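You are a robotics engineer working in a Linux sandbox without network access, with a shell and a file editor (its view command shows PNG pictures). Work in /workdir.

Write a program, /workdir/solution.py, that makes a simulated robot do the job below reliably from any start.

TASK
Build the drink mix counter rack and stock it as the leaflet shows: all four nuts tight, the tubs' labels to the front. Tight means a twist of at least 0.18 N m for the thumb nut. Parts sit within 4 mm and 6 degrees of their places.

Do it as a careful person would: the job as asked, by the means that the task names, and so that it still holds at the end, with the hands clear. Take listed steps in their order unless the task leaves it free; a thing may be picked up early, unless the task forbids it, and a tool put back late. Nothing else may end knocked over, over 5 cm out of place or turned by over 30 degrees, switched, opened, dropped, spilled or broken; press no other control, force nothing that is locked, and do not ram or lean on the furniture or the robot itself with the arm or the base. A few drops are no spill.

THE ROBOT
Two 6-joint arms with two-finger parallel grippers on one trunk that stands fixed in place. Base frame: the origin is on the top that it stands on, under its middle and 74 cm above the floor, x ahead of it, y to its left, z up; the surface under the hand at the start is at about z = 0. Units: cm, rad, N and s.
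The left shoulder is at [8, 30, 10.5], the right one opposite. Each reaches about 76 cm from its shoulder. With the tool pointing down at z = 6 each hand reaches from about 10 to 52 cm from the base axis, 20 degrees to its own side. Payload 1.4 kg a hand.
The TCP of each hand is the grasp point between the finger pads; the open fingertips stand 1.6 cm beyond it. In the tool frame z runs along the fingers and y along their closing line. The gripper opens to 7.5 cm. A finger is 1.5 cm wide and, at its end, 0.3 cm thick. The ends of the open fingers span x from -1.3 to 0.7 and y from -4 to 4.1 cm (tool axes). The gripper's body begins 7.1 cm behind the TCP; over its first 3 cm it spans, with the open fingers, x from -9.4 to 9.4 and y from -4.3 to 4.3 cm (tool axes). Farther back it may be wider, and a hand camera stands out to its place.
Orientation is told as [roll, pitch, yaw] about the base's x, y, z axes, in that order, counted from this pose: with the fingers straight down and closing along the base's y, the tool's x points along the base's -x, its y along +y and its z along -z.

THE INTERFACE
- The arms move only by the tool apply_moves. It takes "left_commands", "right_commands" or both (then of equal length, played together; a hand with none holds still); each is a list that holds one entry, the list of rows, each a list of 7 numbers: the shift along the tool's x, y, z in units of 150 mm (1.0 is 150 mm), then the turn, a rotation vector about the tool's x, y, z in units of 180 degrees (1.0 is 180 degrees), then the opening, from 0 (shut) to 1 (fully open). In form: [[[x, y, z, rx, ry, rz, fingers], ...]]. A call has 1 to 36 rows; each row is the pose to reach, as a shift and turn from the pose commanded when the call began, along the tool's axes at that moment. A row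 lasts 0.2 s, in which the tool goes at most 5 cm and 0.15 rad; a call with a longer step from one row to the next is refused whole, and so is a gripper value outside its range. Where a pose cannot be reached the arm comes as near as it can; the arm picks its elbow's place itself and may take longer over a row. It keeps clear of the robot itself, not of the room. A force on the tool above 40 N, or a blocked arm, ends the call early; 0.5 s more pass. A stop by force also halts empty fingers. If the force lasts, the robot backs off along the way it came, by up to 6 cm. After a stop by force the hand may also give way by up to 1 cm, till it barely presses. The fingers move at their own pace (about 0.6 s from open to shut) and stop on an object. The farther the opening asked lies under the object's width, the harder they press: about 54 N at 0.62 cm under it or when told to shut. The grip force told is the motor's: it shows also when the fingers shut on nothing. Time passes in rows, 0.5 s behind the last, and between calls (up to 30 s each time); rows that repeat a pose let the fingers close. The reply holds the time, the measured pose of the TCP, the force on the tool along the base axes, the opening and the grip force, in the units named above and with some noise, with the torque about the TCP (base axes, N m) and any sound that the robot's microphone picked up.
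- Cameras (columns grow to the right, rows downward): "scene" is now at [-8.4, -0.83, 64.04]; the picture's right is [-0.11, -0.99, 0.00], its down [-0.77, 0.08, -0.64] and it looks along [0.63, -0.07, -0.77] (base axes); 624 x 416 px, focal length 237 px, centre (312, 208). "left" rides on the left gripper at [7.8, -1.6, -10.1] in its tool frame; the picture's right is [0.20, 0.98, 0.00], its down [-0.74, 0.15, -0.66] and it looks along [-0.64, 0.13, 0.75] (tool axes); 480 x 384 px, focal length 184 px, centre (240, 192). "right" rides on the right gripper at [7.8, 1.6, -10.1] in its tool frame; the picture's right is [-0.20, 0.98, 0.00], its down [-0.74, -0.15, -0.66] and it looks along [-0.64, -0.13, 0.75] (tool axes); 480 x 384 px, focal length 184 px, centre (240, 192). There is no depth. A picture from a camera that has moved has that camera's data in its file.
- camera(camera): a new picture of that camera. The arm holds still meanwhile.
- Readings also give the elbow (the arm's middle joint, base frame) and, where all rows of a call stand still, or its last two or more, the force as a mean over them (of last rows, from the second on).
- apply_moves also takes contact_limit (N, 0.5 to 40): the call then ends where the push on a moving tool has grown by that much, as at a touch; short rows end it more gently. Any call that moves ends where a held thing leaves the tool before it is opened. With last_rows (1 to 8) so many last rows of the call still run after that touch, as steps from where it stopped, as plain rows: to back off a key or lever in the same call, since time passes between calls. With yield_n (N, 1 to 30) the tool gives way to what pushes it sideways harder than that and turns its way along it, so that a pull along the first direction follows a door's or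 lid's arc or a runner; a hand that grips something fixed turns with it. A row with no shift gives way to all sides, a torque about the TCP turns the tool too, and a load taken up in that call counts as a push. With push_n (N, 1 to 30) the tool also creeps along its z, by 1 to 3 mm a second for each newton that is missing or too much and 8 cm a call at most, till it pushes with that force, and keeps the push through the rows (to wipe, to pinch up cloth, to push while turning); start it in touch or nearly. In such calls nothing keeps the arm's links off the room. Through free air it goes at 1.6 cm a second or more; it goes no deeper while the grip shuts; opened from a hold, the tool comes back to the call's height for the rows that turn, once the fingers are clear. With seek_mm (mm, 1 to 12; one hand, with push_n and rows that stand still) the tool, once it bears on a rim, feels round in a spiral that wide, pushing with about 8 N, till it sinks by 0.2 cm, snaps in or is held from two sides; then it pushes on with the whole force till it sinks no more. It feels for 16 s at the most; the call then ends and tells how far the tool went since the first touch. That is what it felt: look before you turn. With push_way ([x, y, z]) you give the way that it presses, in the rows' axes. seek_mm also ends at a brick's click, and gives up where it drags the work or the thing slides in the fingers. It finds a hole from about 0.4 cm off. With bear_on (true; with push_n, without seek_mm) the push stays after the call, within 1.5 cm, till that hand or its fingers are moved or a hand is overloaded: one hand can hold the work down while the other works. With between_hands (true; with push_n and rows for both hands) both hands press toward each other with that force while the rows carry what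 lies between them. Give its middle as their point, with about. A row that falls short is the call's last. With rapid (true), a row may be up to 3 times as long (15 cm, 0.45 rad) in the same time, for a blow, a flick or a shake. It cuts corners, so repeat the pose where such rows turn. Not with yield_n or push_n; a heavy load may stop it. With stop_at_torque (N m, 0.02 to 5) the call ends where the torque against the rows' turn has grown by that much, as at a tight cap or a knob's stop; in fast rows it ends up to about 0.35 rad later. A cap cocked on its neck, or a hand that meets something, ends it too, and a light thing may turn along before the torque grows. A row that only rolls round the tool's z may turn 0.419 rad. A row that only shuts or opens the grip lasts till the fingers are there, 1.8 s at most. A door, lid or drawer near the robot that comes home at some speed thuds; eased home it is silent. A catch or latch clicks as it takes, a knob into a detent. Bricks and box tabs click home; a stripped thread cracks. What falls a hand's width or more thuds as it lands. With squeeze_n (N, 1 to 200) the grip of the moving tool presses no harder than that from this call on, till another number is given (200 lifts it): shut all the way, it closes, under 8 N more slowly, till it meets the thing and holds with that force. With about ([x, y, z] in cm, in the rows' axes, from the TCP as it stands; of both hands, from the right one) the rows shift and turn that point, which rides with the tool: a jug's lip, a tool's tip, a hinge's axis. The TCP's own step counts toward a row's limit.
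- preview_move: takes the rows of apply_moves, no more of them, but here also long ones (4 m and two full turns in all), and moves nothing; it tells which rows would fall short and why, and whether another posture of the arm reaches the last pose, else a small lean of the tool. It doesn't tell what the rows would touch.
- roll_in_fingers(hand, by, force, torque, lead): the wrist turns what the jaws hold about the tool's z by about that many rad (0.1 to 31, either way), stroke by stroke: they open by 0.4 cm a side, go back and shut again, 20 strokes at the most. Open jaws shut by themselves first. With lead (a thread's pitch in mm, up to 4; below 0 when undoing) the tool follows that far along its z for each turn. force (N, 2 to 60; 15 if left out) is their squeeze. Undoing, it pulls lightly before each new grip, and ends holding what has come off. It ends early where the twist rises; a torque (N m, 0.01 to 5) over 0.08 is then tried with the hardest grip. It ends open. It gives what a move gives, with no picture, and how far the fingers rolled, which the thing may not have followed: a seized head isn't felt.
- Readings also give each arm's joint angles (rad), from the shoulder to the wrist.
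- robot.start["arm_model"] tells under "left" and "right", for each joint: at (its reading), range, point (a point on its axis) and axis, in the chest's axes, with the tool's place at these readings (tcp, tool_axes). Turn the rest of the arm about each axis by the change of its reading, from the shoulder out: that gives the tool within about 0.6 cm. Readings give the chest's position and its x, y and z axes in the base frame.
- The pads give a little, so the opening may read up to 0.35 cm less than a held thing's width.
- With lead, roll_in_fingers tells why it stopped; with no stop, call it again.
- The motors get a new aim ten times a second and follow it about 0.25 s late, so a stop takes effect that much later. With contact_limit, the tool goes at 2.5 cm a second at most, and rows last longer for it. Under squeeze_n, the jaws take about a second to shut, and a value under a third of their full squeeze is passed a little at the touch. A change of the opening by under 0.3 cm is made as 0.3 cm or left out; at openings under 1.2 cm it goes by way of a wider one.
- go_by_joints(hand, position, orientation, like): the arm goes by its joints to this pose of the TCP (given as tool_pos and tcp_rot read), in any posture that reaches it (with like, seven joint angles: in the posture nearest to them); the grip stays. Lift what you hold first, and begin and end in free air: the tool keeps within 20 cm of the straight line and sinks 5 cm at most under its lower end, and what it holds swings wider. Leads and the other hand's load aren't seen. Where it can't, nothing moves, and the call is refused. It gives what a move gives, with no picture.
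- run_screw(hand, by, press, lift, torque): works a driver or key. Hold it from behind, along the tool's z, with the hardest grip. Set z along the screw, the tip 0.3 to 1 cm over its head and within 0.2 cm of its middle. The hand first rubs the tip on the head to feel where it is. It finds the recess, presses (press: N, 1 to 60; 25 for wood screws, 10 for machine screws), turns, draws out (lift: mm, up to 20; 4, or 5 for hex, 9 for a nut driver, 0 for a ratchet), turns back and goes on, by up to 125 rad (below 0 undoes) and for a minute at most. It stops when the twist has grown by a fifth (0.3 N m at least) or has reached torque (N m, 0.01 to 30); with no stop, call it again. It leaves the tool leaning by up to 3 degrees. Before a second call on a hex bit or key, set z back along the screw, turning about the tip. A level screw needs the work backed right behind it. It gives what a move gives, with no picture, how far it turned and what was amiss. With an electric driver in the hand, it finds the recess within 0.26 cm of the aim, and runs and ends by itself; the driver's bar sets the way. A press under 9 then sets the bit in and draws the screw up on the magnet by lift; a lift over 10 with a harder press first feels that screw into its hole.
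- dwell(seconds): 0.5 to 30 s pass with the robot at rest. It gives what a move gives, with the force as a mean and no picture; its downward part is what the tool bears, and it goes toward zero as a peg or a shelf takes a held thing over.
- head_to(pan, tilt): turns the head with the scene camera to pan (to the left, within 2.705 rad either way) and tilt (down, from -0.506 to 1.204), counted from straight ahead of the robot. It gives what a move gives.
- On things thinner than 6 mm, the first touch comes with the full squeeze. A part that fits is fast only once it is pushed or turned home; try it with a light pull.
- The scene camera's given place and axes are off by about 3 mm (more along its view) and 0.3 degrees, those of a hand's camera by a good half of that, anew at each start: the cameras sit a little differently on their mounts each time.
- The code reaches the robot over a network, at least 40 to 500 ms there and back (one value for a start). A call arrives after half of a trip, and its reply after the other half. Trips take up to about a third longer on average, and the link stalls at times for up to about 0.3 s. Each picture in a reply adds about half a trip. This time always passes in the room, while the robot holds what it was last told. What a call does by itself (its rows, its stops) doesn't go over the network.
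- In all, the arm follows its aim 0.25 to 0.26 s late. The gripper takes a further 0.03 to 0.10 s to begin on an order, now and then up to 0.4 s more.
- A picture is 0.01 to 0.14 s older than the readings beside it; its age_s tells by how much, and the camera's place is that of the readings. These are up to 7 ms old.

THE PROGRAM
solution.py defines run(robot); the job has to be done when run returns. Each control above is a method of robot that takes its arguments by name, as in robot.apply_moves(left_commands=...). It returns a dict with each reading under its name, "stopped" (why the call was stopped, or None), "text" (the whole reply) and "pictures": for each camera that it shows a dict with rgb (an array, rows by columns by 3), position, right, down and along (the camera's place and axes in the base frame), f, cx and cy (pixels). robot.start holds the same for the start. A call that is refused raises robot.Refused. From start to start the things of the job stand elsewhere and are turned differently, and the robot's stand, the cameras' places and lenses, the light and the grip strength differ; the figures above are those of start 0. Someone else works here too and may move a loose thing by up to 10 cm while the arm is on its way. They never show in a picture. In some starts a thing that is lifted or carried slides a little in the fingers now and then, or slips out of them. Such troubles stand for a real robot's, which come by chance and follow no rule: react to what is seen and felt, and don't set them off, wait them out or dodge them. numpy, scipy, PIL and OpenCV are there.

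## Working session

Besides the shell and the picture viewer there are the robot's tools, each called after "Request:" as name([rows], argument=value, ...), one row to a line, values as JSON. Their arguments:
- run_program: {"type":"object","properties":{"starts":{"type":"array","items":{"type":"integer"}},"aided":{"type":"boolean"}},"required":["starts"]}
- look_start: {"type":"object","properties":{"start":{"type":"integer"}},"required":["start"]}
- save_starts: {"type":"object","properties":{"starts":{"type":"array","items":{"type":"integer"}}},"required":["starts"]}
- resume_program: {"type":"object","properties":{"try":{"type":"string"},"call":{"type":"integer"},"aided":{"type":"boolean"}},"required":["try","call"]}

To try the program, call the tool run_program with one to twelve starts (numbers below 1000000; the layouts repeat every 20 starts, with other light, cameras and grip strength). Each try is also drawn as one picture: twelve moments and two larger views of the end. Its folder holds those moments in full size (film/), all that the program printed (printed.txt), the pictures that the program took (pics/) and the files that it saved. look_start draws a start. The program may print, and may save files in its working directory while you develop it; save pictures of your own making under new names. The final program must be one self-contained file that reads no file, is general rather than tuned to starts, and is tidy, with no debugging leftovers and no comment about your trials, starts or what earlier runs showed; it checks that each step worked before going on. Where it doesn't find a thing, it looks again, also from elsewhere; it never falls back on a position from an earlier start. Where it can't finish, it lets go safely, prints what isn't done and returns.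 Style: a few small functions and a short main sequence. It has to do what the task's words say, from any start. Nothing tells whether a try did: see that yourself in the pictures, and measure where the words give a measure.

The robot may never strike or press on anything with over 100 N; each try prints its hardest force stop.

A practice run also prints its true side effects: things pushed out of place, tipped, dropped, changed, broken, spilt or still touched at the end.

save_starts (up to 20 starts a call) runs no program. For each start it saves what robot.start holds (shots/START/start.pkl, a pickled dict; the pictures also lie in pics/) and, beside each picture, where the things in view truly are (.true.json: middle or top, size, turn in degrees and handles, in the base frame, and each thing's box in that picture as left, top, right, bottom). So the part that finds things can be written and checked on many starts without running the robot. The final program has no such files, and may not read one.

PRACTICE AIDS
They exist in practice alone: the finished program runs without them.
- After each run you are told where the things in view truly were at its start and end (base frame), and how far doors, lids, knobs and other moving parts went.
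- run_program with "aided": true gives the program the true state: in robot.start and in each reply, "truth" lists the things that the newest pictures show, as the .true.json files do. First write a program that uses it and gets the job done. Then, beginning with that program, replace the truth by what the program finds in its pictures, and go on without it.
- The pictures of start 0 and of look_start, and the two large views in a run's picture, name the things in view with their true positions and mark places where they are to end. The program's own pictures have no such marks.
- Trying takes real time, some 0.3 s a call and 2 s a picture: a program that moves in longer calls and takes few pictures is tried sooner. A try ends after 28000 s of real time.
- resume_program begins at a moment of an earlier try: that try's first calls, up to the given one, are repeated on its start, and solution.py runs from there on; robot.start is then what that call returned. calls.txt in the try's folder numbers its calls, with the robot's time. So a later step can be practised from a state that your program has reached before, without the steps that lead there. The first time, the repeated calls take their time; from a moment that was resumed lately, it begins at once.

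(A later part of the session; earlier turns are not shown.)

```bash
cd /workdir && cat src/b_belief.py
```

```text
# ---------------------------------------------------------------- what is known, and how well

class Belief:
    """The filter's covariance. Each member keeps its own mean, and has `slots`, `mean` and `nudge`."""

    def __init__(self):
        self.cov = np.zeros((0, 0))
        self.members = []

    def join(self, member, sigma):
        first = len(self.cov)
        self.cov = np.pad(self.cov, (0, len(sigma)))
        self.members.append(member)
        slots = np.arange(first, len(self.cov))
        self.loosen(slots, sigma)
        return slots

    def loosen(self, slots, sigma, keep=1.0):
        self.cov[slots] *= np.reshape(keep, (-1, 1))
        self.cov[:, slots] *= keep
        self.cov[slots, slots] += np.square(sigma)

    def means(self):
        return [member.mean for member in self.members]

    def set_means(self, means, change=None):
        for member, mean in zip(self.members, means):
            member.mean = mean
            if change is not None:
                member.nudge(change[member.slots])

    def measure(self, H, surprise, sigma):
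        gain = self.cov @ H.T @ np.linalg.inv(H @ self.cov @ H.T + np.diag(np.square(sigma)))
        self.set_means(self.means(), gain @ surprise)
        self.shrink(gain @ H @ self.cov)

    def shrink(self, amount):
        self.cov -= (amount + amount.T) / 2


class Thing:
    """A part, whose pose is kept in its parent's frame: the table's (None), a hand's or another part's."""

    def __init__(self, belief, kind, local, play, parent=None, flavour=None):
        self.belief, self.kind, self.flavour, self.parent = belief, kind, flavour, parent
        self.shape, self.mean, self.play = SHAPES[kind], local, play
        self.slots = belief.join(self, play)
        self.placed = self.label_seen = False
        self.missing = True

    def __str__(self):
        return f"{self.flavour} {self.kind}" if self.flavour else self.kind

    @property
    def lost(self):
        return self.missing or isinstance(self.parent, Thing) and self.parent.lost

    def nudge(self, change):
        if change.any():
            self.mean = self.mean @ from_twist(change)

    def pose(self):
        return self.parent.pose() @ self.mean if self.parent else self.mean

    def place(self):
        return self.pose()[:3, 3]

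    def jacobian(self):
        J = self.parent.jacobian() if self.parent else np.zeros((6, len(self.belief.cov)))
        J[:, self.slots] += adjoint(self.pose())
        return J

    def relative_jacobian(self, other):
        """How this part's twist against another member, in its own axes, hangs on the filter's state."""
        return adjoint(inv(self.pose())) @ (self.jacobian() - (other.jacobian() if other else 0))

    def doubt(self):
        """How unsure its place in its parent is, in cm."""
        variances = np.diag(self.belief.cov)[self.slots]
        return np.sqrt(variances[:3].sum() + variances[3:].sum() * self.shape.radius ** 2 * (not self.shape.round))

    def rides_on(self, other):
        return self is other or isinstance(self.parent, Thing) and self.parent.rides_on(other) or self.parent is other

    def attach(self, parent):
        change = np.eye(len(self.belief.cov))
        change[self.slots] = self.relative_jacobian(parent)
        self.belief.cov = change @ self.belief.cov @ change.T
        self.mean = inv(parent.pose()) @ self.pose() if parent else self.pose()
        self.parent = parent

    def clasp(self, arm, grasp, play):
        """The fingers have shut on it, which centres it between them and squares its flat faces."""
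        self.attach(arm)
        self.play = play
        self.loosen(play)
        H = np.zeros((6, len(self.belief.cov)))
        H[:, self.slots] = adjoint(inv(grasp))
        rows = [1] if self.shape.round else [1, 3, 5]
        self.belief.measure(H[rows], -to_twist(self.mean @ grasp)[rows], spread(0.05, 0.5)[rows])

    def loosen(self, sigma):
        """It may have moved: about the fingers' pads if it is held, else about its own origin."""
        root = (adjoint(inv(self.mean)) if isinstance(self.parent, Arm) else np.eye(6)) * sigma
        self.belief.cov[np.ix_(self.slots, self.slots)] += root @ root.T

    def put(self, parent, local, sigma):
        """Forgets where it was."""
        self.parent, self.mean = parent, local
        self.belief.loosen(self.slots, sigma, keep=0.0)

    def pin(self, local, sigma):
        """Tells the filter where it must lie; a sigma may be huge where nothing is known."""
        H = np.zeros((6, len(self.belief.cov)))
        H[:, self.slots] = np.eye(6)
        self.belief.measure(H, to_twist(inv(self.mean) @ local), sigma)


class Head:
    """The scene camera, a little off its given pose."""
    side = "scene"

    def __init__(self, belief):
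        self.belief, self.mean, self.given = belief, np.zeros(6), np.eye(4)
        self.slots = belief.join(self, spread((0.3, 0.3, 0.5), 0.3))

    def nudge(self, change):
        self.mean = self.mean + change

    def view(self, picture):
        self.given = given_pose(picture)
        return View(picture, self)

    def camera_pose(self):
        return self.given @ from_twist(self.mean)

    def camera_jacobian(self):
        J = np.zeros((6, len(self.belief.cov)))
        J[:, self.slots] = adjoint(self.camera_pose())
        return J


# ---------------------------------------------------------------- pictures

FITS = 0.55


def given_pose(picture):
    axes = Rotation.from_matrix(np.array([picture["right"], picture["down"], picture["along"]]).T)
    return pose(axes.as_matrix(), picture["position"])


class Lens:
    def __init__(self, picture):
        self.focal = picture["f"]
        self.centre = np.array([picture["cx"], picture["cy"]]) - 0.5
        self.height, self.width = picture["rgb"].shape[:2]

    def project(self, points):
        return points[..., :2] / np.maximum(points[..., 2:], 0.5) * self.focal + self.centre

    def rays(self, pixels):
        pixels = np.atleast_2d(pixels)
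        return np.c_[(pixels - self.centre) / self.focal, np.ones(len(pixels))]

    def index(self, pixels):
        whole = np.rint(pixels).astype(int)
        return np.clip(whole[..., 1], 0, self.height - 1), np.clip(whole[..., 0], 0, self.width - 1)

    def open_part(self, hulls=()):
        """A mask of the picture without its border and without the hulls (points in the camera's frame)."""
        mask = np.zeros((self.height, self.width), np.uint8)
        for hull in hulls:
            cv2.fillConvexPoly(mask, cv2.convexHull(np.rint(self.project(hull)).astype(np.int32)), 1)
        mask = cv2.dilate(mask, np.ones((7, 7)))
        mask[:3] = mask[-3:] = mask[:, :3] = mask[:, -3:] = 1
        return mask == 0


class View(Lens):
    """A picture, ready for looking up edges."""
    BINS = 12

    def __init__(self, picture, owner, hulls=()):
        super().__init__(picture)
        self.owner, self.free, self.rgb = owner, self.open_part(hulls), picture["rgb"]
        self.smooth = cv2.GaussianBlur(self.rgb.astype(np.float32), (0, 0), 0.6)
        gain = 19 / (cv2.GaussianBlur(self.smooth.mean(2), (0, 0), 4)[..., None] + 50)
        self.slope_x, self.slope_y = cv2.Sobel(self.smooth, -1, 1, 0) * gain, cv2.Sobel(self.smooth, -1, 0, 1) * gain
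        self.edge_maps = None

    def edge_distance(self, pixels, tangents):
        """How far each pixel lies from an edge that runs along its tangent."""
        if self.edge_maps is None:
            x, y = self.slope_x, self.slope_y
            xx, xy, yy = (cv2.GaussianBlur((a * b).mean(2), (0, 0), 0.7) for a, b in ((x, x), (x, y), (y, y)))
            angle, size = np.arctan2(2 * xy, xx - yy) / 2, 10 * np.sqrt(np.hypot(xx - yy, 2 * xy))
            edges = cv2.Canny((size * np.cos(angle)).astype(np.int16), (size * np.sin(angle)).astype(np.int16),
                              30, 60, L2gradient=True) > 0
            alike = [edges & self.free & (abs(np.sin(angle - k * np.pi / self.BINS)) < 0.25) for k in range(self.BINS)]
            self.edge_maps = np.array([cv2.distanceTransform(np.uint8(~e), cv2.DIST_L2, 3) for e in alike])
        bins = np.rint(np.arctan2(tangents[..., 0], -tangents[..., 1]) * self.BINS / np.pi).astype(int) % self.BINS
        return self.edge_maps[(bins, *self.index(pixels))]

    def mismatch(self, pixels, tangents, cap):
        """From 0 to 1: how badly each set of edge pieces (the last axis) fits the picture."""
        cost = np.minimum(self.edge_distance(pixels, tangents) / cap, 1)
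        return np.where(self.free[self.index(pixels)], cost, 0.65).mean(-1)

    def nearest_edges(self, pixels, tangents, reach):
        """For each edge piece: its normal, the way along that to an edge of the picture, and a weight."""
        normals = np.c_[-tangents[:, 1], tangents[:, 0]] / norm(tangents, axis=1)[:, None]
        steps = np.arange(-reach - 0.5, reach + 0.6, 0.5)
        probes = (pixels[:, None, None] + steps[:, None, None] * normals[:, None, None]
                  + np.array([[-0.75], [-0.25], [0.25], [0.75]]) * tangents[:, None, None])
        probes = probes.astype(np.float32).reshape(len(pixels), -1, 2)
        slope = sum(cv2.remap(part, probes, None, cv2.INTER_CUBIC) * normals[:, k, None, None]
                    for k, part in enumerate((self.slope_x, self.slope_y)))
        size = np.sqrt((slope.reshape(len(pixels), -1, 4, 3).mean(2) ** 2).mean(2))
        before, at, after = size[:, :-2], size[:, 1:-1], size[:, 2:]
        merit = (at > before) * (at >= after) * (at > 2.5) * at / (at + 12) * np.exp(-1.5 * (steps[1:-1] / reach) ** 2)
        best = np.arange(len(pixels)), merit.argmax(1)
        found = merit[best] > 0
        bend = np.minimum(before[best] - 2 * at[best] + after[best], -1e-6)
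        way = steps[best[1] + 1] + 0.25 * (before[best] - after[best]) / bend
        return normals, way * found, found * at[best] / (at[best] + 8)


def hidden(eye, points, solids, balls):
    """Which points lie behind one of the solids (shape, pose) or balls (x, y, z, radius)."""
    rays = points - eye
    length = norm(rays, axis=1)
    centres = np.r_[balls[:, :3], np.reshape([carry(T, shape.centre) for shape, T in solids], (-1, 3))] - eye
    radii = np.r_[balls[:, 3], [shape.radius for shape, _ in solids]]
    along = np.clip(rays @ centres.T / length[:, None], 0, length[:, None])
    pierced = (centres ** 2).sum(1) - 2 * along * (rays @ centres.T) / length[:, None] + along ** 2 < radii ** 2
    result = pierced[:, :len(balls)].any(1)
    for (shape, T), near in zip(solids, pierced[:, len(balls):].T):
        near = near & ~result
        if near.any():
            result[near] = shape.hides(carry(inv(T), eye), carry(inv(T), points[near]))
    return result


class Sighting:
    """The edge pieces of one part that a view should show."""

    def __init__(self, view, thing, solids, balls):
        self.view, self.thing = view, thing
        T, eye = thing.pose(), view.owner.camera_pose()[:3, 3]
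        self.middles, self.halves = thing.shape.edges(carry(inv(T), eye))
        self.update()
        shown = view.free[view.index(self.pixels)] & (self.points[:, 2] > 3) & (norm(self.tangents, axis=1) > 0.4)
        if shown.any():
            shown[shown] = ~hidden(eye, carry(T, self.middles[shown]), solids, balls)
        self.middles, self.halves, self.count = self.middles[shown], self.halves[shown], shown.sum()
        self.update()
        self.quality, self.fits = 0.0, False

    def update(self):
        """Projects the pieces, and finds how their pixels go with a twist of the part."""
        M = inv(self.view.owner.camera_pose()) @ self.thing.pose()
        self.points = carry(M, self.middles)
        self.pixels = self.view.project(self.points)
        self.tangents = self.view.project(carry(M, self.middles + self.halves)) - self.pixels
        depth = np.maximum(self.points[:, 2], 0.5)[:, None, None]
        by_shift = (M[:2, :3] - self.points[:, :2, None] / depth * M[2, :3]) * self.view.focal / depth
        self.flow = np.concatenate([by_shift, np.cross(self.middles[:, None], by_shift)], axis=2)

    def by_state(self):
        return adjoint(inv(self.thing.pose())) @ (self.thing.jacobian() - self.view.owner.camera_jacobian())

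    def plain(self):
        """Whether enough of the part shows, and near enough, to tell where it has gone."""
        return self.count > 0.3 * len(self.thing.shape.middles) and norm(self.points, axis=1).mean() < 45

    def slop(self):
        """The error that all pieces share, however many there are."""
        cm = 0.005 + 0.25 * norm(self.points, axis=1).mean() / self.view.focal
        return spread(cm, cm / self.thing.shape.radius / DEG)

    def doubt(self):
        """The expected error of the projection, in pixels."""
        H = self.by_state()
        return np.sqrt(np.einsum("nij,jk,nik->n", self.flow, H @ self.thing.belief.cov @ H.T, self.flow).mean())


def anneal(cost, samples, sigma, cap, rounds=7, crowd=1500):
    """Narrows the samples down to the one of least cost(samples, cap); cap is in pixels and shrinks."""
    for k in range(rounds):
        best = samples[np.argsort(cost(samples, max(2.5, cap * 0.72 ** k)))[:crowd // 40]]
        noise = RANDOM.normal(size=(crowd, len(sigma))) * sigma * 0.35 * 0.66 ** k
        samples = np.r_[best, best[RANDOM.integers(len(best), size=crowd)] + noise]
    return best[0]


def coarse_fit(belief, sightings):
    """The likely change of state that lays the sightings best on the picture's edges."""
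    view, H = sightings[0].view, np.vstack([s.by_state() for s in sightings])
    values, vectors = np.linalg.eigh(H @ belief.cov @ H.T)
    useful = values > 1e-10
    root = vectors[:, useful] * np.sqrt(values[useful])
    flow = np.concatenate([s.flow @ root[6 * k:6 * k + 6] for k, s in enumerate(sightings)])
    some = RANDOM.permutation(len(flow))[:160]
    pixels, tangents = (np.concatenate([getattr(s, name) for s in sightings])[some] for name in ("pixels", "tangents"))
    left, sizes, right = np.linalg.svd(flow[some].reshape(-1, root.shape[1]), full_matrices=False)
    modes = (left * sizes)[:, :7].T

    def cost(z, cap):
        return view.mismatch(pixels + (z @ modes).reshape(len(z), -1, 2), tangents, cap) + 0.003 * (z ** 2).sum(1)

    sigma = np.ones(len(modes))
    z = anneal(cost, RANDOM.normal(size=(5000, len(modes))) * 1.3, sigma, min(14, 2 + sizes[0] / np.sqrt(len(some))))
    return belief.cov @ H.T @ (vectors[:, useful] / np.sqrt(values[useful])) @ right[:7].T @ z


def fit(belief, sight, things, needed=FITS):
    """Updates the filter by the edges of these things, if they show where they may be. `sight` makes a Sighting."""
    before, change = belief.means(), np.zeros(len(belief.cov))
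    sightings = [s for s in map(sight, things) if s.count >= 10]
    if sightings and np.mean([s.doubt() for s in sightings]) > 1.3:
        change = coarse_fit(belief, sightings)
    for stage, reach in enumerate((3, 3, 2, 2, 1.5, 1.5)):
        belief.set_means(before, change)
        if stage in (0, 3):
            sightings = [s for s in map(sight, things) if s.count >= 10]
        if not sightings:
            break
        for s in sightings:
            s.update()
        H = np.vstack([s.by_state() for s in sightings])
        slop = np.diag(np.concatenate([s.slop() for s in sightings]) ** 2)
        prior, so_far = H @ belief.cov @ H.T + slop, H @ change
        edges = [s.view.nearest_edges(s.pixels, s.tangents, reach) for s in sightings]
        step = np.zeros(len(H))
        for _ in range(4):
            information, pull = np.zeros_like(prior), np.zeros(len(H))
            for k, (s, (normals, way, weight)) in enumerate(zip(sightings, edges)):
                own, J = slice(6 * k, 6 * k + 6), np.einsum("ni,nij->nj", normals, s.flow)
                miss = way - J @ step[own]
                s.quality = np.mean((weight > 0) & (abs(miss) < 0.8))
                weight = 1.5 * weight / (1 + (miss / (0.3 * reach)) ** 2) * (stage < 3 or s.quality > 0.9 * needed)
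                information[own, own], pull[own] = J.T * weight @ J, J.T * weight @ way
            blend = np.linalg.inv(np.eye(len(H)) + information @ prior)
            force = blend @ (pull + information @ so_far)
            step = prior @ force - so_far
        change = belief.cov @ H.T @ force
    if sum(s.count for s in sightings if s.quality >= needed) > 0.4 * sum(s.count for s in sightings):
        belief.set_means(before, change)
        belief.shrink(belief.cov @ H.T @ blend @ information @ H @ belief.cov)
        for s in sightings:
            s.fits = s.quality >= needed
    else:
        belief.set_means(before)
    return {s.thing: s for s in sightings}
```

```bash
cd /workdir && cat src/c_arm.py
```

```text
# ---------------------------------------------------------------- the arms

JOINTS = [0, 1, 3, 4, 5, 6]
FRICTION = np.array([0.2, 0.45, 0.35, 0.25, 0.3, 0.25]) * DEG
FULL_GAP, TIP, LIMBS = 7.5, 1.6, 12
OUT_OF_REACH = "out of reach"
FINGER_HULL = np.array([(x, y, TIP + 0.05) for x in (-0.6, 0.6) for y in (0, 0.3)]
                       + [(x, y, z) for x, z in ((0.8, -6), (0.8, -7), (-8, -6), (-8, -7)) for y in (0, 2.2)])
BODY_HULL = np.array([(x, y, z) for x in (-10.3, 0.9) for y in (-5.8, 5.8) for z in (-6.3, -10)] + [(2, 0, -12.5)])
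# A finger is a blade that widens toward the tool's -x. Rows of balls: z, their centres' ends in x, count, radius.
FINGER_BALLS = np.array([(x, 0.7 * r - 0.05, z, r) for z, ends, count, r in (
    (1.27, (-0.3, 0.3), 2, 0.33), (0.45, (-1, 0.3), 3, 0.42), (-0.6, (-1.8, 0.2), 3, 0.55), (-1.8, (-2.7, 0), 3, 0.7),
    (-3.3, (-4, -0.2), 3, 0.95), (-5.1, (-6.2, -0.5), 4, 1.2), (-6.6, (-9.2, -0.6), 5, 1.3))
    for x in np.linspace(*ends, count)])
BODY_BALLS = np.array([(x, y, -8.6, 1.7) for x in (-8.6, -6, -3.4, -0.8) for y in (-2.7, 0, 2.7)]
                      + [(-4.4, 0, z, 3.1) for z in (-11, -14, -17)] + [(-8.7, 0, -10.8, 1.8)]
                      + [(x, 0, -11.7, 1.3) for x in (0, 2, 4, 6)])


class Arm:
    """An arm's kinematics, its calibration and its moves.

    The calibration is: the twists of its foot and of its camera's mount, and for each joint an offset, sag by
    gravity's torque, play taken up by gravity, play taken up by the last motion, and a passing remainder.
    """
    FOOT, MOUNT, TERMS, PASSING = slice(0, 6), slice(6, 12), slice(12, 42), slice(36, 42)
    REMAINDER = np.array([0.06, 0.04, 0.04, 0.08, 0.08, 0.1]) * DEG

    def __init__(self, robot, belief, side):
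        self.robot, self.belief, self.side, self.sign = robot, belief, side, 1 if side == "left" else -1
        start = robot.start
        model, chest = start["arm_model"][side], pose(np.array(start["chest axes"]).T, start["chest position"])
        self.home, self.limits = np.array(model["at"])[JOINTS], np.array(model["range"])[JOINTS]
        self.pivots = carry(chest, model["point"])[JOINTS]
        self.axes = np.array(model["axis"])[JOINTS] @ chest[:3, :3].T
        self.axes /= norm(self.axes, axis=1)[:, None]
        self.screws = np.zeros((6, 4, 4))
        for screw, axis, pivot in zip(self.screws, self.axes, self.pivots):
            screw[:3, :3], screw[:3, 3] = cross_matrix(axis), np.cross(pivot, axis)
        self.tool = chest @ pose(Rotation.from_matrix(np.array(model["tool_axes"]).T).as_matrix(), model["tcp"])
        self.lens = Lens(start["pictures"][side])
        self.mount = inv(self.read_pose(start)) @ given_pose(start["pictures"][side])
        self.mean = np.zeros(42)
        self.slots = belief.join(self, np.r_[
            spread((1.2, 0.8, 0.5), (0.6, 0.8, 0.3)), spread(0.18, 0.2), np.array([1, 1, 1.2, 2.5, 2, 4]) * DEG,
            np.array([0, 0.1, 0.15, 0.8, 1, 0]) * DEG, np.array([0, 0, 0, 0.15, 0.15, 0]) * DEG,
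            np.array([0.1, 0.02, 0.02, 0.03, 0.04, 0.06]) * DEG, self.REMAINDER])
        self.q, self.lead, self.drift = self.home, np.zeros(6), np.zeros(6)
        self.opening, self.held = FULL_GAP, None
        self.read(start)

    # kinematics

    def links(self, Q):
        """For each row of joint angles, how each link has moved from home."""
        angle = (np.atleast_2d(Q) - self.home)[..., None, None]
        moves = np.eye(4) + np.sin(angle) * self.screws + (1 - np.cos(angle)) * (self.screws @ self.screws)
        for k in range(1, 6):
            moves[:, k] = moves[:, k - 1] @ moves[:, k]
        return moves

    def nominal(self, Q):
        return self.links(Q)[:, 5] @ self.tool

    def joint_lines(self, moves):
        turned = moves[..., :3, :3]
        return ((turned @ self.pivots[..., None])[..., 0] + moves[..., :3, 3], (turned @ self.axes[..., None])[..., 0])

    def error_terms(self, Q, drift=0.0):
        """What the joints' five kinds of error are proportional to."""
        moves = self.links(Q)
        points, axes = self.joint_lines(moves)
        masses = np.stack([(points[:, 1] + points[:, 2]) / 2, (points[:, 2] + points[:, 3]) / 2, points[:, 3],
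                           points[:, 4], (moves[:, 5] @ self.tool @ [0, 0, -10, 1])[:, :3]], 1)
        borne = np.triu(np.ones((6, 5)), -1) * [1.3, 1.0, 0.4, 0.4, 0.7]
        levers = borne @ masses - borne.sum(1)[:, None] * points
        torque = (np.cross(levers, [0, 0, -0.098]) * axes).sum(2)
        ones = np.ones_like(torque)
        return np.stack([ones, torque, np.tanh(torque / 0.1), ones * drift, ones], 1)

    def joint_errors(self, Q, drift=0.0):
        return (self.error_terms(Q, drift) * self.mean[self.TERMS].reshape(5, 6)).sum(1)

    def foot(self):
        at = shift(*self.pivots[0])
        return at @ from_twist(self.mean[self.FOOT]) @ inv(at)

    def true_links(self, Q, drift=0.0):
        return self.foot() @ self.links(Q + self.joint_errors(Q, drift))

    def poses(self, Q, drift=0.0):
        return self.true_links(np.atleast_2d(Q), drift)[:, 5] @ self.tool

    def pose(self):
        return self.poses(self.q, self.drift)[0]

    def jacobian(self):
        J = np.zeros((6, 42))
        points, axes = self.joint_lines(self.true_links(self.q, self.drift))
        by_joint = np.r_[np.cross(points[0], axes[0]).T, axes[0].T]
        J[:, self.FOOT] = adjoint(self.foot() @ shift(*self.pivots[0]))
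        J[:, self.TERMS] = np.tile(by_joint, 5) * self.error_terms(self.q, self.drift).ravel()
        whole = np.zeros((6, len(self.belief.cov)))
        whole[:, self.slots] = J
        return whole

    def true_mount(self):
        return self.mount @ from_twist(self.mean[self.MOUNT])

    def camera_pose(self):
        return self.pose() @ self.true_mount()

    def camera_jacobian(self):
        J = self.jacobian()
        J[:, self.slots[self.MOUNT]] = adjoint(self.camera_pose())
        return J

    def nudge(self, change):
        self.mean = self.mean + change

    def solve_nominal(self, targets, seed=None):
        """Joint angles for the nominal arm, and whether they reach the targets."""
        if seed is None:
            wrist = targets[:, :2, 3] - 17 * targets[:, :2, 2] - self.pivots[0, :2]
            bearing = np.arctan2(wrist[:, 1], wrist[:, 0])
            Q = np.tile([0, 0.3, 1.5, 1.0, np.pi / 2, 0], (len(targets), 1))
            Q[:, 0] = bearing * self.axes[0, 2]
            Q[:, 5] = wrap(np.arctan2(-targets[:, 0, 1], targets[:, 1, 1]) - bearing) * self.sign
        else:
            Q = np.tile(seed, (len(targets), 1))
        for _ in range(18):
            moves = self.links(Q)
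            T, (points, axes) = moves[:, 5] @ self.tool, self.joint_lines(moves)
            miss = np.c_[targets[:, :3, 3] - T[:, :3, 3],
                         15 * Rotation.from_matrix(targets[:, :3, :3] @ T[:, :3, :3].transpose(0, 2, 1)).as_rotvec()]
            if abs(miss).max() < 1e-4:
                break
            J = np.concatenate([np.cross(axes, T[:, None, :3, 3] - points), 15 * axes], 2)
            step = np.linalg.solve(J @ J.transpose(0, 2, 1) + 0.05 * np.eye(6), J @ miss[..., None])[..., 0]
            Q = Q + step / np.maximum(1, abs(step).max(1, keepdims=True) / 0.5)
        return wrap(Q), abs(miss).max(1) < 0.02

    def solve(self, targets, seed=None):
        """Motor angles for true tool poses, and each one's room to the joints' ends (below 0: out of reach)."""
        Q, reached = self.solve_nominal(inv(self.foot()) @ np.reshape(targets, (-1, 4, 4)), seed)
        Q = Q - self.joint_errors(Q - self.joint_errors(Q))
        return Q, np.where(reached, self.room(Q), -1)

    def room(self, Q):
        """How far the joints are from their ends, and from postures that are stretched or lean back too far."""
        Q = np.atleast_2d(Q)
        low, high = self.limits.T + [[0, 0, 0.5, 0, 0.42, 0], [0, 0, 0, 0, -0.42, 0]]
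        wrist = self.joint_lines(self.links(Q * [0, 1, 1, 1, 1, 1]))[0][:, 3, 0] - self.pivots[0, 0]
        return np.minimum(np.minimum(Q - low, high - Q).min(1), wrist / 20)

    def bearing(self, place):
        return np.arctan2(place[1] - self.pivots[0, 1], place[0] - self.pivots[0, 0])

    def raised(self, q):
        """Some motor angles that lift the hand from these, tipping it forward as the wrist needs."""
        T = self.poses(q)[0]
        bearing = turn(z=self.bearing(T[:3, 3]))
        Q, room = self.solve([shift(*T[:3, 3]) @ shift(z=up) @ bearing @ turn(y=-tip * up) @ inv(bearing) @ pose(T[:3, :3])
                              for up in (3, 6, 10, 15) for tip in (0, 0.02, 0.045)], q)
        return Q[room > 0]

    def parked(self):
        return self.ahead(self.sign * 97 * DEG, 42, 29, 55 * DEG)

    def is_parked(self):
        return self.miss(self.parked()) < 8

    def ahead(self, bearing, reach, height, pitch):
        """A pose in the arm's own plane."""
        place = self.pivots[0, :2] + reach * np.array([np.cos(bearing), np.sin(bearing)])
        return pointing((*place, height), bearing, pitch)

    def balls(self, Q, gap):
        """Balls (x, y, z, radius) that stand for the arm, for each row of angles. The fingers' come last."""
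        moves = self.true_links(np.atleast_2d(Q))
        points, _ = self.joint_lines(moves)
        shoulder, elbow, wrist = points[:, 1], points[:, 2], points[:, 3]
        forearm = elbow + moves[:, 2, :3, :3] @ self.forearm_offset()
        limbs = [(shoulder + t * (elbow - shoulder), 4.2) for t in (0, 0.25, 0.5, 0.75)] + [(elbow, 5.5)]
        limbs += [(forearm + t * (wrist - forearm), 4.0) for t in (0, 0.2, 0.4, 0.6, 0.8, 1)] + [(points[:, 4], 3.8)]
        fingers = FINGER_BALLS + [0, gap / 2, 0, 0]
        hand = np.r_[BODY_BALLS, [(*carry(self.mount, (0, 0, -1.2)), 1.9)], fingers, fingers * [1, -1, 1, 1]]
        T = moves[:, 5] @ self.tool
        centres = np.concatenate([np.stack([p for p, _ in limbs], 1),
                                  hand[:, :3] @ T[:, :3, :3].transpose(0, 2, 1) + T[:, None, :3, 3]], 1)
        radii = np.r_[[r for _, r in limbs], hand[:, 3]]
        return np.concatenate([centres, np.broadcast_to(radii[:, None], (len(T), len(radii), 1))], 2)

    def forearm_offset(self):
        """The forearm begins 6 cm beside the elbow's axis."""
        along = self.pivots[3] - self.pivots[2]
        return carry(turn(*self.axes[2] * -76 * DEG), 6 * along / norm(along))

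    def hulls(self, gap):
        """The gripper as its own camera sees it."""
        finger = FINGER_HULL + [0, gap / 2, 0]
        return [carry(inv(self.true_mount()), hull) for hull in (finger, finger * [1, -1, 1], BODY_HULL)]

    def view(self, picture):
        self.note_pose(given_pose(picture) @ inv(self.mount), self.q)
        return View(picture, self, self.hulls(self.gap))

    # readings

    def read_pose(self, reply):
        axes = Rotation.from_euler("xyz", reply[self.side + "_tcp_rot"]).as_matrix()
        return pose(axes, reply[self.side + "_tool_pos"]) @ DOWN

    def read(self, reply):
        self.reply, self.gap = reply, reply[self.side + "_finger_gap"]
        self.note_pose(self.read_pose(reply), np.array(reply[self.side + "_joint angles"])[JOINTS])

    def note_pose(self, T, seed):
        q = self.solve_nominal(T[None], seed)[0][0]
        went, self.q = q - self.q, q
        self.lead = self.lead - went
        self.drift = np.clip(self.drift + went / (0.1 * DEG), -1, 1)
        keep = np.exp(-0.02 - abs(went).max() / 0.1)
        self.mean = np.r_[self.mean[:36], self.mean[self.PASSING] * keep]
        self.belief.loosen(self.slots[self.PASSING], self.REMAINDER * np.sqrt(1 - keep ** 2), keep)

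    def force(self):
        return np.array(self.reply.get(self.side + "_mean force", self.reply[self.side + "_ft_force"]))

    # moves

    def rows(self, aims):
        origin = inv(self.nominal(self.q + self.lead)[0])
        return [[*map(float, to_twist(origin @ T) / ([15] * 3 + [np.pi] * 3)), self.opening / FULL_GAP]
                for T in self.nominal(aims)]

    def send(self, aims, **options):
        return move({self: aims}, **options)

    def follow(self, path, free=True, **options):
        """Goes through the motor angles of the path, a row each, leading each joint by its friction."""
        aims, last, lead = [], self.q, self.lead
        for q in path:
            going = abs(q - last) > 0.025 * DEG
            lead = np.where(going, np.sign(q - last) * FRICTION, lead)
            last = np.where(going, q, last)
            aims.append(last + lead)
        for rows in np.array_split(np.array(aims), (len(aims) + 29) // 30):
            stopped = self.send(rows, **options)
            if stopped:
                return stopped
        if free:
            self.lead = lead
        return None

    def travel(self, corners, speed):
        """Goes along straight lines in joint space at `speed` cm a row, gently stopping at each corner."""
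        path = []
        for start, end in zip([self.q, *corners], corners):
            T = self.nominal(np.linspace(start, end, 30))
            turns = (Rotation.from_matrix(T[:-1, :3, :3]).inv() * Rotation.from_matrix(T[1:, :3, :3])).magnitude()
            effort = np.r_[0, np.cumsum(np.maximum(norm(np.diff(T[:, :3, 3], axis=0), axis=1) / speed, turns / 0.115))]
            count = int(effort[-1]) + 3
            pace = np.minimum(1, np.minimum(np.arange(1, count + 1), np.arange(count, 0, -1)) / 2.5)
            parts = np.interp(np.cumsum(pace) / pace.sum() * effort[-1], effort, np.linspace(0, 1, 30))
            path += [*(start + np.outer(parts, end - start)), end]
        return self.follow(path)

    def along(self, poses):
        """Motor angles for a chain of true poses that begins near the present one."""
        Q, room = self.solve(np.r_[[self.pose()], poses], None if len(poses) > 12 else self.q)
        if room[-1] < -0.03:
            raise Trouble(f"the {self.side} hand cannot reach that far")
        return Q[1:] + (self.q - Q[0])

    def line(self, target, step=1.0, turn_step=0.1):
        """Motor angles along the straight way to a true pose."""
        here = self.pose()
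        way = to_twist(inv(here) @ target)
        count = int(max(norm(way[:3]) / step, norm(way[3:]) / turn_step)) + 1
        return self.along([between(here, target, k / count) for k in range(1, count + 1)])

    def slide(self, target, step=1.0, **options):
        return self.follow(self.line(target, step), **options)

    def advance(self, target):
        """Goes slowly toward a pose that may be blocked. The soft joints keep the push gentle."""
        return self.slide(target, 0.35, free=False)

    def relax(self):
        self.send([self.q + np.clip(self.lead, -FRICTION, FRICTION)])

    def miss(self, target, lever=8.0):
        way = to_twist(inv(self.pose()) @ target)
        return np.hypot(norm(way[:3]), lever * norm(way[3:]))

    def settle(self, target, within=0.06, lever=8.0):
        """Corrects the pose till it is that near to the target, or four times."""
        for _ in range(4):
            if self.miss(target, lever) > within:
                self.slide(target)

    def grip(self, gap, force=200):
        self.opening = min(gap, FULL_GAP)
        self.send([self.q + self.lead], squeeze_n=force)

    def rest(self, seconds=0.5):
        self.read(self.robot.dwell(seconds=seconds))


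def move(aims, **options):
    """One call in which each arm gets a row for each of its sets of angles. Returns why it was stopped, or None."""
    jump = max(abs(rows[0] - arm.q - arm.lead).max() for arm, rows in aims.items())
    aims = {arm: np.r_[np.linspace(arm.q + arm.lead, rows[0], int(jump / 0.03) + 2)[1:-1][:36 - len(rows)], rows]
            if jump > 0.05 else np.array(rows) for arm, rows in aims.items()}
    robot, short = next(iter(aims)).robot, False
    reply = robot.apply_moves(**{arm.side + "_commands": [arm.rows(rows)] for arm, rows in aims.items()}, **options)
    for arm, rows in aims.items():
        arm.lead = rows[-1] - arm.q
        arm.read(reply)
        if reply["stopped"] or "push_n" in options or OUT_OF_REACH in reply["text"]:
            short |= abs(arm.lead).max() > 3 * DEG
            arm.lead = np.zeros(6)
    return reply["stopped"] or (OUT_OF_REACH if short and OUT_OF_REACH in reply["text"] else None)
```

```bash
cd /workdir && cat src/d_world.py src/e_find.py
```

```text
# ---------------------------------------------------------------- the scene

ON_TABLE = spread((0.5, 0.5, 0.03), (0.1, 0.1, 2))
JOINT_LEVERS = np.array([35, 35, 25, 18, 18, 8])
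TRUNK = 4.2
POLE = Shape(rounds=[(0.5, 0, 4.8, 0, 2.5), (0, 0, 3.5, 0, 65)])
ARM_PLATE = Shape([[(-3.7, 3.7), (-10.2, 10.2), (0, 0.6)]], rounds=[(0, 0, 8, 0, 9)])


class World:
    """The robot, the parts that have been found, and what else stands in the way."""

    def __init__(self, robot):
        self.robot, self.belief = robot, Belief()
        self.head = Head(self.belief)
        self.arms = self.left, self.right = [Arm(robot, self.belief, side) for side in ("left", "right")]
        self.things, self.right_end, self.left_end = [], -60, 58
        self.fixtures = [(POLE, np.eye(4))] + [(ARM_PLATE, shift(*arm.pivots[0, :2])) for arm in self.arms]

    def add(self, kind, local, sigma=ON_TABLE, parent=None, flavour=None):
        self.things.append(Thing(self.belief, kind, local, sigma, parent, flavour))
        return self.things[-1]

    def all(self, kind, flavour=None):
        return [t for t in self.things if t.kind == kind and flavour in (None, t.flavour)]

    def other(self, arm):
        return self.left if arm is self.right else self.right

    def solids(self, without=()):
        return [(t.shape, t.pose()) for t in self.things if t not in without and not t.lost]

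    def view(self, owner):
        return owner.view(self.robot.camera(camera=owner.side)["pictures"][owner.side])

    def balls_in(self, view):
        return np.concatenate([arm.balls(arm.q, arm.gap)[0, :LIMBS - 2 if arm is view.owner else None]
                               for arm in self.arms])

    def sight(self, view):
        """A function that makes a thing's Sighting in this view."""
        balls = self.balls_in(view)
        return lambda thing: Sighting(view, thing, self.solids(), balls)

    def study(self, view, wanted=()):
        """Fits first the things that are well known, then each of the others, and those that have shifted."""
        sight, things = self.sight(view), [t for t in self.things if not t.lost]
        sure = [t for t in things if t not in wanted and t.doubt() < 0.45] or things
        seen = fit(self.belief, sight, sure)
        for thing in [*wanted, *[t for t in things if t not in wanted]]:
            if thing not in sure:
                seen |= fit(self.belief, sight, [thing])
            if thing in seen and not seen[thing].fits and (thing in wanted or seen[thing].plain()):
                cov = self.belief.cov.copy()
                thing.loosen(thing.play)
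                again = fit(self.belief, sight, [thing], max(0.65, seen[thing].quality + 0.2))
                if again and again[thing].fits:
                    seen |= again
                else:
                    self.belief.cov = cov
        return seen

    def look(self, owner, *wanted):
        return self.study(self.view(owner), wanted)

    def load(self, arm):
        return [t for t in self.things if t.rides_on(arm) and not t.lost]

    def gaps(self, balls, without=()):
        """For each row of balls, its least distance from the parts and fixtures."""
        flat = balls.reshape(-1, 4)
        least = np.full(len(flat), 8.0)
        for shape, T in self.solids(without) + self.fixtures:
            near = norm(flat[:, :3] - carry(T, shape.centre), axis=1) - flat[:, 3] - shape.radius < least
            if near.any():
                least[near] = np.minimum(least[near], shape.distance(carry(inv(T), flat[near, :3])) - flat[near, 3])
        return least.reshape(balls.shape[:2]).min(1)

    def clearance(self, arm, Q, gap=None, without=(), bare=False):
        """For each row of angles, how near the arm comes to anything; if bare, without its load and the other arm."""
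        load = self.load(arm)
        whole = arm.balls(Q, arm.gap if gap is None else gap)
        balls, T = whole[:, 3:], arm.poses(Q)
        as_read = balls[..., :2] + (arm.nominal(Q) - T)[:, None, :2, 3]
        least = np.minimum((norm(as_read, axis=2) - balls[..., 3]).min(1) - TRUNK,
                           ball_gaps(whole[:, LIMBS - 1::2], whole[:, :5]) - 1.8)
        if load and not bare:
            points = np.concatenate([carry(inv(arm.pose()) @ t.pose(), t.shape.points) for t in load])
            points = np.pad(points @ T[:, :3, :3].transpose(0, 2, 1) + T[:, None, :3, 3], ((0, 0), (0, 0), (0, 1)))
            balls, least = np.concatenate([balls, points], 1), np.minimum(least, ball_gaps(points, whole[:, :7]))
        if not bare:
            other = self.other(arm)
            apart = ball_gaps(balls[:, ::1 + balls.shape[1] // 100], other.balls(other.q, other.gap))
            least = np.minimum(least, apart - 1.5)
        least = np.minimum(least, (balls[..., 2] - balls[..., 3]).min(1) + 0.1)
        return np.minimum(least, self.gaps(balls, [*without, *load]))

    def route(self, arm, goal, margin):
        """The corners of a way to these motor angles, round everything that is in the way."""
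        for margin in np.array([1, 0.8, 0.6, 0.4]) * margin:
            scatter = RANDOM.normal((0, -0.1, 0, -0.05, 0, 0), (0.3, 0.3, 0.3, 0.3, 0.12, 0.25), (500, 6))
            nodes = np.linspace(arm.q, goal, 500) + scatter * RANDOM.uniform(0.3, 1.4, (500, 1))
            nodes = np.concatenate([nodes, *[arm.raised(q) for q in (arm.q, goal)]])
            T = arm.nominal(nodes)
            nodes = nodes[(arm.room(nodes) > 0.02) & (T[:, 2, 3] < 48) & (T[:, 2, 2] < -0.1)]
            corners = find_way(arm.q, goal, nodes, JOINT_LEVERS, lambda Q: self.clearance(arm, Q), margin)
            if corners is not None:
                return corners[1:]
        raise Trouble(f"the {arm.side} arm finds no free way")

    def go(self, arm, goal, margin=2.8):
        for _ in range(3):
            stopped = arm.travel(self.route(arm, goal, margin), 2.4 if self.load(arm) else 3.2)
            if stopped != OUT_OF_REACH:
                break
        if stopped:
            raise Trouble(f"the {arm.side} arm was stopped on its way: {stopped}")

    def park(self, arm):
        if not arm.is_parked():
            self.go(arm, arm.solve(arm.parked())[0][0], 3)

    def work_with(self, arm):
        self.park(self.other(arm))
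        return arm

    def fence(self):
        """Marks the leaflet behind the tubs, and the neighbours' things on either side, as being in the way."""
        places = np.array([t.place() for t in self.things if not t.lost])
        row = sorted((t.place() for t in self.all("tub") if not t.lost), key=lambda place: -place[1])[:5]
        self.right_end, self.left_end = places[:, 1].min() - 7, max(41, places[:, 1].max() + 7)
        back = max([48, *[place[0] + 3.5 for place in row]])
        middle = self.all("base")[0].place()[1] + 3
        for box in ([(back, 80), (middle - 18, middle + 24), (0, 32)],
                    [(12, 70), (-90, self.right_end), (0, 7)], [(52, 70), (-90, self.right_end), (0, 32)],
                    [(-5, 60), (self.left_end + 3, 90), (0, 13)], [(30, 60), (self.left_end + 5, 90), (0, 32)]):
            self.fixtures.append((Shape([box], spacing=20), np.eye(4)))


def ball_gaps(some, others):
    """For each row, the least distance between two sets of balls."""
    apart = norm(some[:, :, None, :3] - others[:, None, :, :3], axis=3)
    return (apart - some[:, :, None, 3] - others[:, None, :, 3]).min((1, 2))


def find_way(start, goal, nodes, weights, clearance, margin):
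    """The corners of a short way over the nodes that keeps the margin, save where its ends force it nearer."""
    ends = np.array([start, goal])
    at_ends = np.minimum(clearance(ends), margin) - 0.1

    def free(points):
        from_ends = norm((points[:, None] - ends) * weights, axis=2)
        return clearance(points) >= np.minimum(margin, (at_ends + 0.12 * from_ends).min(1))

    def passable(a, b):
        points = np.linspace(a, b, int(norm((b - a) * weights)) + 3)
        return free(points[::5]).all() and free(points).all()

    if passable(start, goal):
        return ends
    nodes = np.r_[ends, nodes[free(nodes)]]
    lengths, passed = norm((nodes[:, None] - nodes) * weights, axis=2), set()
    tolls = 2 + np.maximum(0, 3 * margin - clearance(nodes))
    for _ in range(500):
        totals, previous = dijkstra(lengths + tolls, indices=1, return_predecessors=True)
        if np.isinf(totals[0]):
            break
        way = [0]
        while way[-1] != 1:
            way.append(previous[way[-1]])
        for a, b in zip(way, way[1:]):
            if (a, b) not in passed and not passable(nodes[a], nodes[b]):
                lengths[a, b] = lengths[b, a] = np.inf
                tolls[[a, b]] += 2
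                break
            passed.add((a, b))
        else:
            return nodes[way]
    return None


# ---------------------------------------------------------------- finding the parts

def grid(*axes):
    return np.array(list(itertools.product(*axes)), float)


def ring(radius, z, count=8):
    return np.array([(radius * np.cos(a), radius * np.sin(a), z) for a in np.arange(count) * 2 * np.pi / count])


# Ranges of log(red / green), log(blue / green) and log(green), each counted from the table's.
TINTS = {"grey": ((-0.2, -0.03), (0.07, 0.4), (-0.15, 0.9)), "dark": ((-0.3, 0), (0.05, 0.45), (-3, -0.1)),
         "white": ((-0.12, 0.03), (0.04, 0.3), (0.2, 1.2)), "teal": ((-2, -0.2), (-0.1, 0.4), (-1.5, 0.3)),
         "brass": ((0.02, 0.4), (-3, -0.35), (-1.3, 0.8)), "fruit": ((-0.12, 0.7), (-3, -0.22), (-0.6, 1))}
IN_HOLDER = [("frame", shift(5.2, 0, PLATE)), ("frame", shift(0, 0, PLATE)), ("sign", planar(-5.2, 0, np.pi / 2, PLATE))]
PLAY_IN_SLOT = {"frame": spread((0.1, 0.15, 0.03), (0.2, 1.2, 0.5)), "sign": spread((0.4, 0.1, 0.03), (2, 0.2, 0.4))}
# For each kind: a tint, points that show it, and their weight. Points of negative weight must not show it.
PATCHES = {
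    "base": [("grey", grid((-8, -4, 0, 4, 8), (-8, -4, 0, 4, 8.5), [PLATE]), 0.6),
             ("dark", grid((-SPAN, SPAN), range(-7, 9, 3), [1.8]), 0.4),
             ("grey", grid((-8, -4, 0, 4, 8), (-11.5, 12), [PLATE]), -0.3)],
    "holder": [("teal", grid([-5.2], range(-11, 12, 2), (3.5, 7.5)), 0.5),
               ("dark", np.r_[grid((0, 5.2), [7.6], range(4, 20, 3)), grid((0, 5.2), range(-7, 8, 3), [3])], 0.5)],
    "shelf": [("white", grid(np.linspace(-11.7, 11.7, 9), (-1.7, 0, 1.7), [0.6]), 1),
              ("white", np.r_[grid((-10.5, 0, 10.5), (-4, 4), [0.4]), grid((-14, 14), (-2, 0, 2), [0.4])], -0.7)],
    "tub": [("fruit", np.r_[ring(1.3, TUB_HEIGHT), ring(1.5, 4.8), ring(1.5, 1)], 1), ("fruit", ring(3.9, 5), -0.4)],
    "nut": [("brass", ring(0.8, 1.3), 1), ("brass", ring(2.4, 1), -0.8)],
}
NEEDED = {"base": 1, "holder": 1, "shelf": 2, "tub": 6, "nut": 4}
TABLE = grid(np.arange(3, 66, 0.6), np.arange(-60, 58, 0.6), [0])


class Colours:
    """A view's colours, counted from those of the table, and where the arms hide it."""

    def __init__(self, world, view):
        self.view, self.to_camera = view, inv(view.owner.camera_pose())
        arms = np.uint8(~view.free)
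        for ball in world.balls_in(view):
            centre = carry(self.to_camera, ball[:3])
            if centre[2] > ball[3]:
                cv2.circle(arms, np.int32(view.project(centre)), int(view.focal * ball[3] / centre[2]), 1, -1)
        self.free = arms == 0
        red, green, blue = np.log(view.smooth + 6).transpose(2, 0, 1)
        self.logs = np.dstack([red - green, blue - green, green])
        values, shown = self.at(self.logs, grid(range(0, 52), range(-40, 40), [0]))
        if shown.any():
            self.logs -= np.median(values[shown], axis=0)

    def at(self, image, points):
        """The image's values at these points of the room, and which of them show."""
        points = carry(self.to_camera, points)
        index = self.view.index(self.view.project(points))
        return image[index], self.free[index] & (points[..., 2] > 3)

    def tint(self, name):
        low, high = np.array(TINTS[name]).T
        return cv2.GaussianBlur(np.float32(((self.logs > low) & (self.logs < high)).all(2)), (0, 0), 0.7)

    def likely_poses(self, kind, places):
        """The best of these places for that kind of part by colour, each with its best turn and its score."""
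        shape, tints = SHAPES[kind], {name: self.tint(name) for name, _, _ in PATCHES[kind]}
        yaws = [0] if shape.round else np.arange(0, 360 if kind == "holder" else 180, 7.5) * DEG
        places = places if shape.round else places[np.unique(np.round(places / 1.3), axis=0, return_index=True)[1]]
        scores = np.zeros((len(places), len(yaws)))
        for (k, yaw), (name, points, weight) in itertools.product(enumerate(yaws), PATCHES[kind]):
            values, shown = self.at(tints[name], places[:, None] + carry(turn(z=yaw), points))
            scores[:, k] += weight * np.where(shown, values, 0.3).mean(1)
        for _ in range(16):
            best, k = np.unravel_index(scores.argmax(), scores.shape)
            if scores[best, k] < 0.3:
                return
            yield shift(*places[best]) @ turn(z=yaws[k]), scores[best, k]
            scores[norm(places - places[best], axis=1) < 2.5] = 0

    def flavour(self, tub):
        values, shown = self.at(self.logs, carry(tub.pose(), tub.shape.points * [0.7, 0.7, 1]))
        strongest = values[np.argsort(np.where(shown, values[:, 1], 9))[:len(values) // 3]]
        return "orange" if np.median(strongest[:, 0]) > 0.11 else "lemon"

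    def front_shows(self, base):
        """Above zero if the orange edge lies where the base's front is taken to be."""
        redness = []
        for side in (-1, 1):
            points = grid(range(-11, 12), side * np.arange(9.1, 10, 0.2), [0.7]).reshape(23, -1, 3)
            values, shown = self.at(self.logs[..., 0] - 0.3 * self.logs[..., 1], carry(base.pose(), points))
            redness.append(np.median(np.where(shown, values, 0.1).max(1)))
        return redness[0] - redness[1]


def search(world, view, thing, within=np.inf):
    """Looks for a part that lies on the table, at most that far from its last place. Tells if it was found."""
    places = TABLE[norm(TABLE[:, :2] - thing.place()[:2], axis=1) < within]
    places = places[(world.right_end - 6 < places[:, 1]) & (places[:, 1] < world.left_end + 6)]
    for other in world.things:
        if not other.lost and not other.rides_on(thing):
            places = places[other.shape.distance(carry(inv(other.pose()), places + [0, 0, 0.3])) > 0.9]
    colours, sight, belief = Colours(world, view), world.sight(view), world.belief
    group, yaw = [t for t in world.things if t.rides_on(thing)], yaw_of(thing.pose())
    before, results = (belief.means(), belief.cov.copy(), thing.parent, thing.missing), []
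    for guess, score in colours.likely_poses(thing.kind, places) if len(places) else ():
        if results and score < max(results)[0] - 1.1:
            break
        if thing.kind == "base" and np.cos(yaw_of(guess) - yaw) < 0:
            guess = guess @ turn(z=np.pi)
        thing.put(None, guess, ON_TABLE * [2, 2, 1, 1, 1, 2.5])
        thing.missing = False
        seen = fit(belief, sight, group).get(thing)
        flavour = colours.flavour(thing) if thing.kind == "tub" else None
        sure = seen and seen.fits and seen.count > 25 and score + seen.quality > (1.66 if thing.kind == "nut" else 1.1)
        if sure and thing.flavour in (None, flavour):
            results.append((score + seen.quality, len(results), belief.means(), belief.cov, flavour))
        belief.set_means(before[0])
        belief.cov, thing.parent, thing.missing = before[1].copy(), *before[2:]
    if results:
        *_, means, belief.cov, thing.flavour = max(results)
        belief.set_means(means)
        thing.parent, thing.missing, thing.label_seen = None, False, False
    return bool(results)


def survey(world, things, within=np.inf):
    """Searches for these parts with the scene camera, also turning the head. Returns those not found."""
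    pan, tilt = world.robot.start["head pan, tilt"]
    for more_pan, more_tilt in ((0, 0), (-0.4, -0.1), (0.4, 0)):
        world.robot.head_to(pan=pan + more_pan, tilt=min(tilt + more_tilt, 1.2))
        view = world.view(world.head)
        world.study(view)
        things = [thing for thing in things if not search(world, view, thing, within)]
        if not things:
            break
    return things


def expect_parts(world):
    """Enters the parts of the job, all still missing. Returns those that lie on the table."""
    parts = [world.add(kind, np.eye(4)) for kind, count in NEEDED.items() for _ in range(count)]
    for kind, local in IN_HOLDER:
        world.add(kind, local, PLAY_IN_SLOT[kind], world.all("holder")[0]).missing = False
    return parts
```

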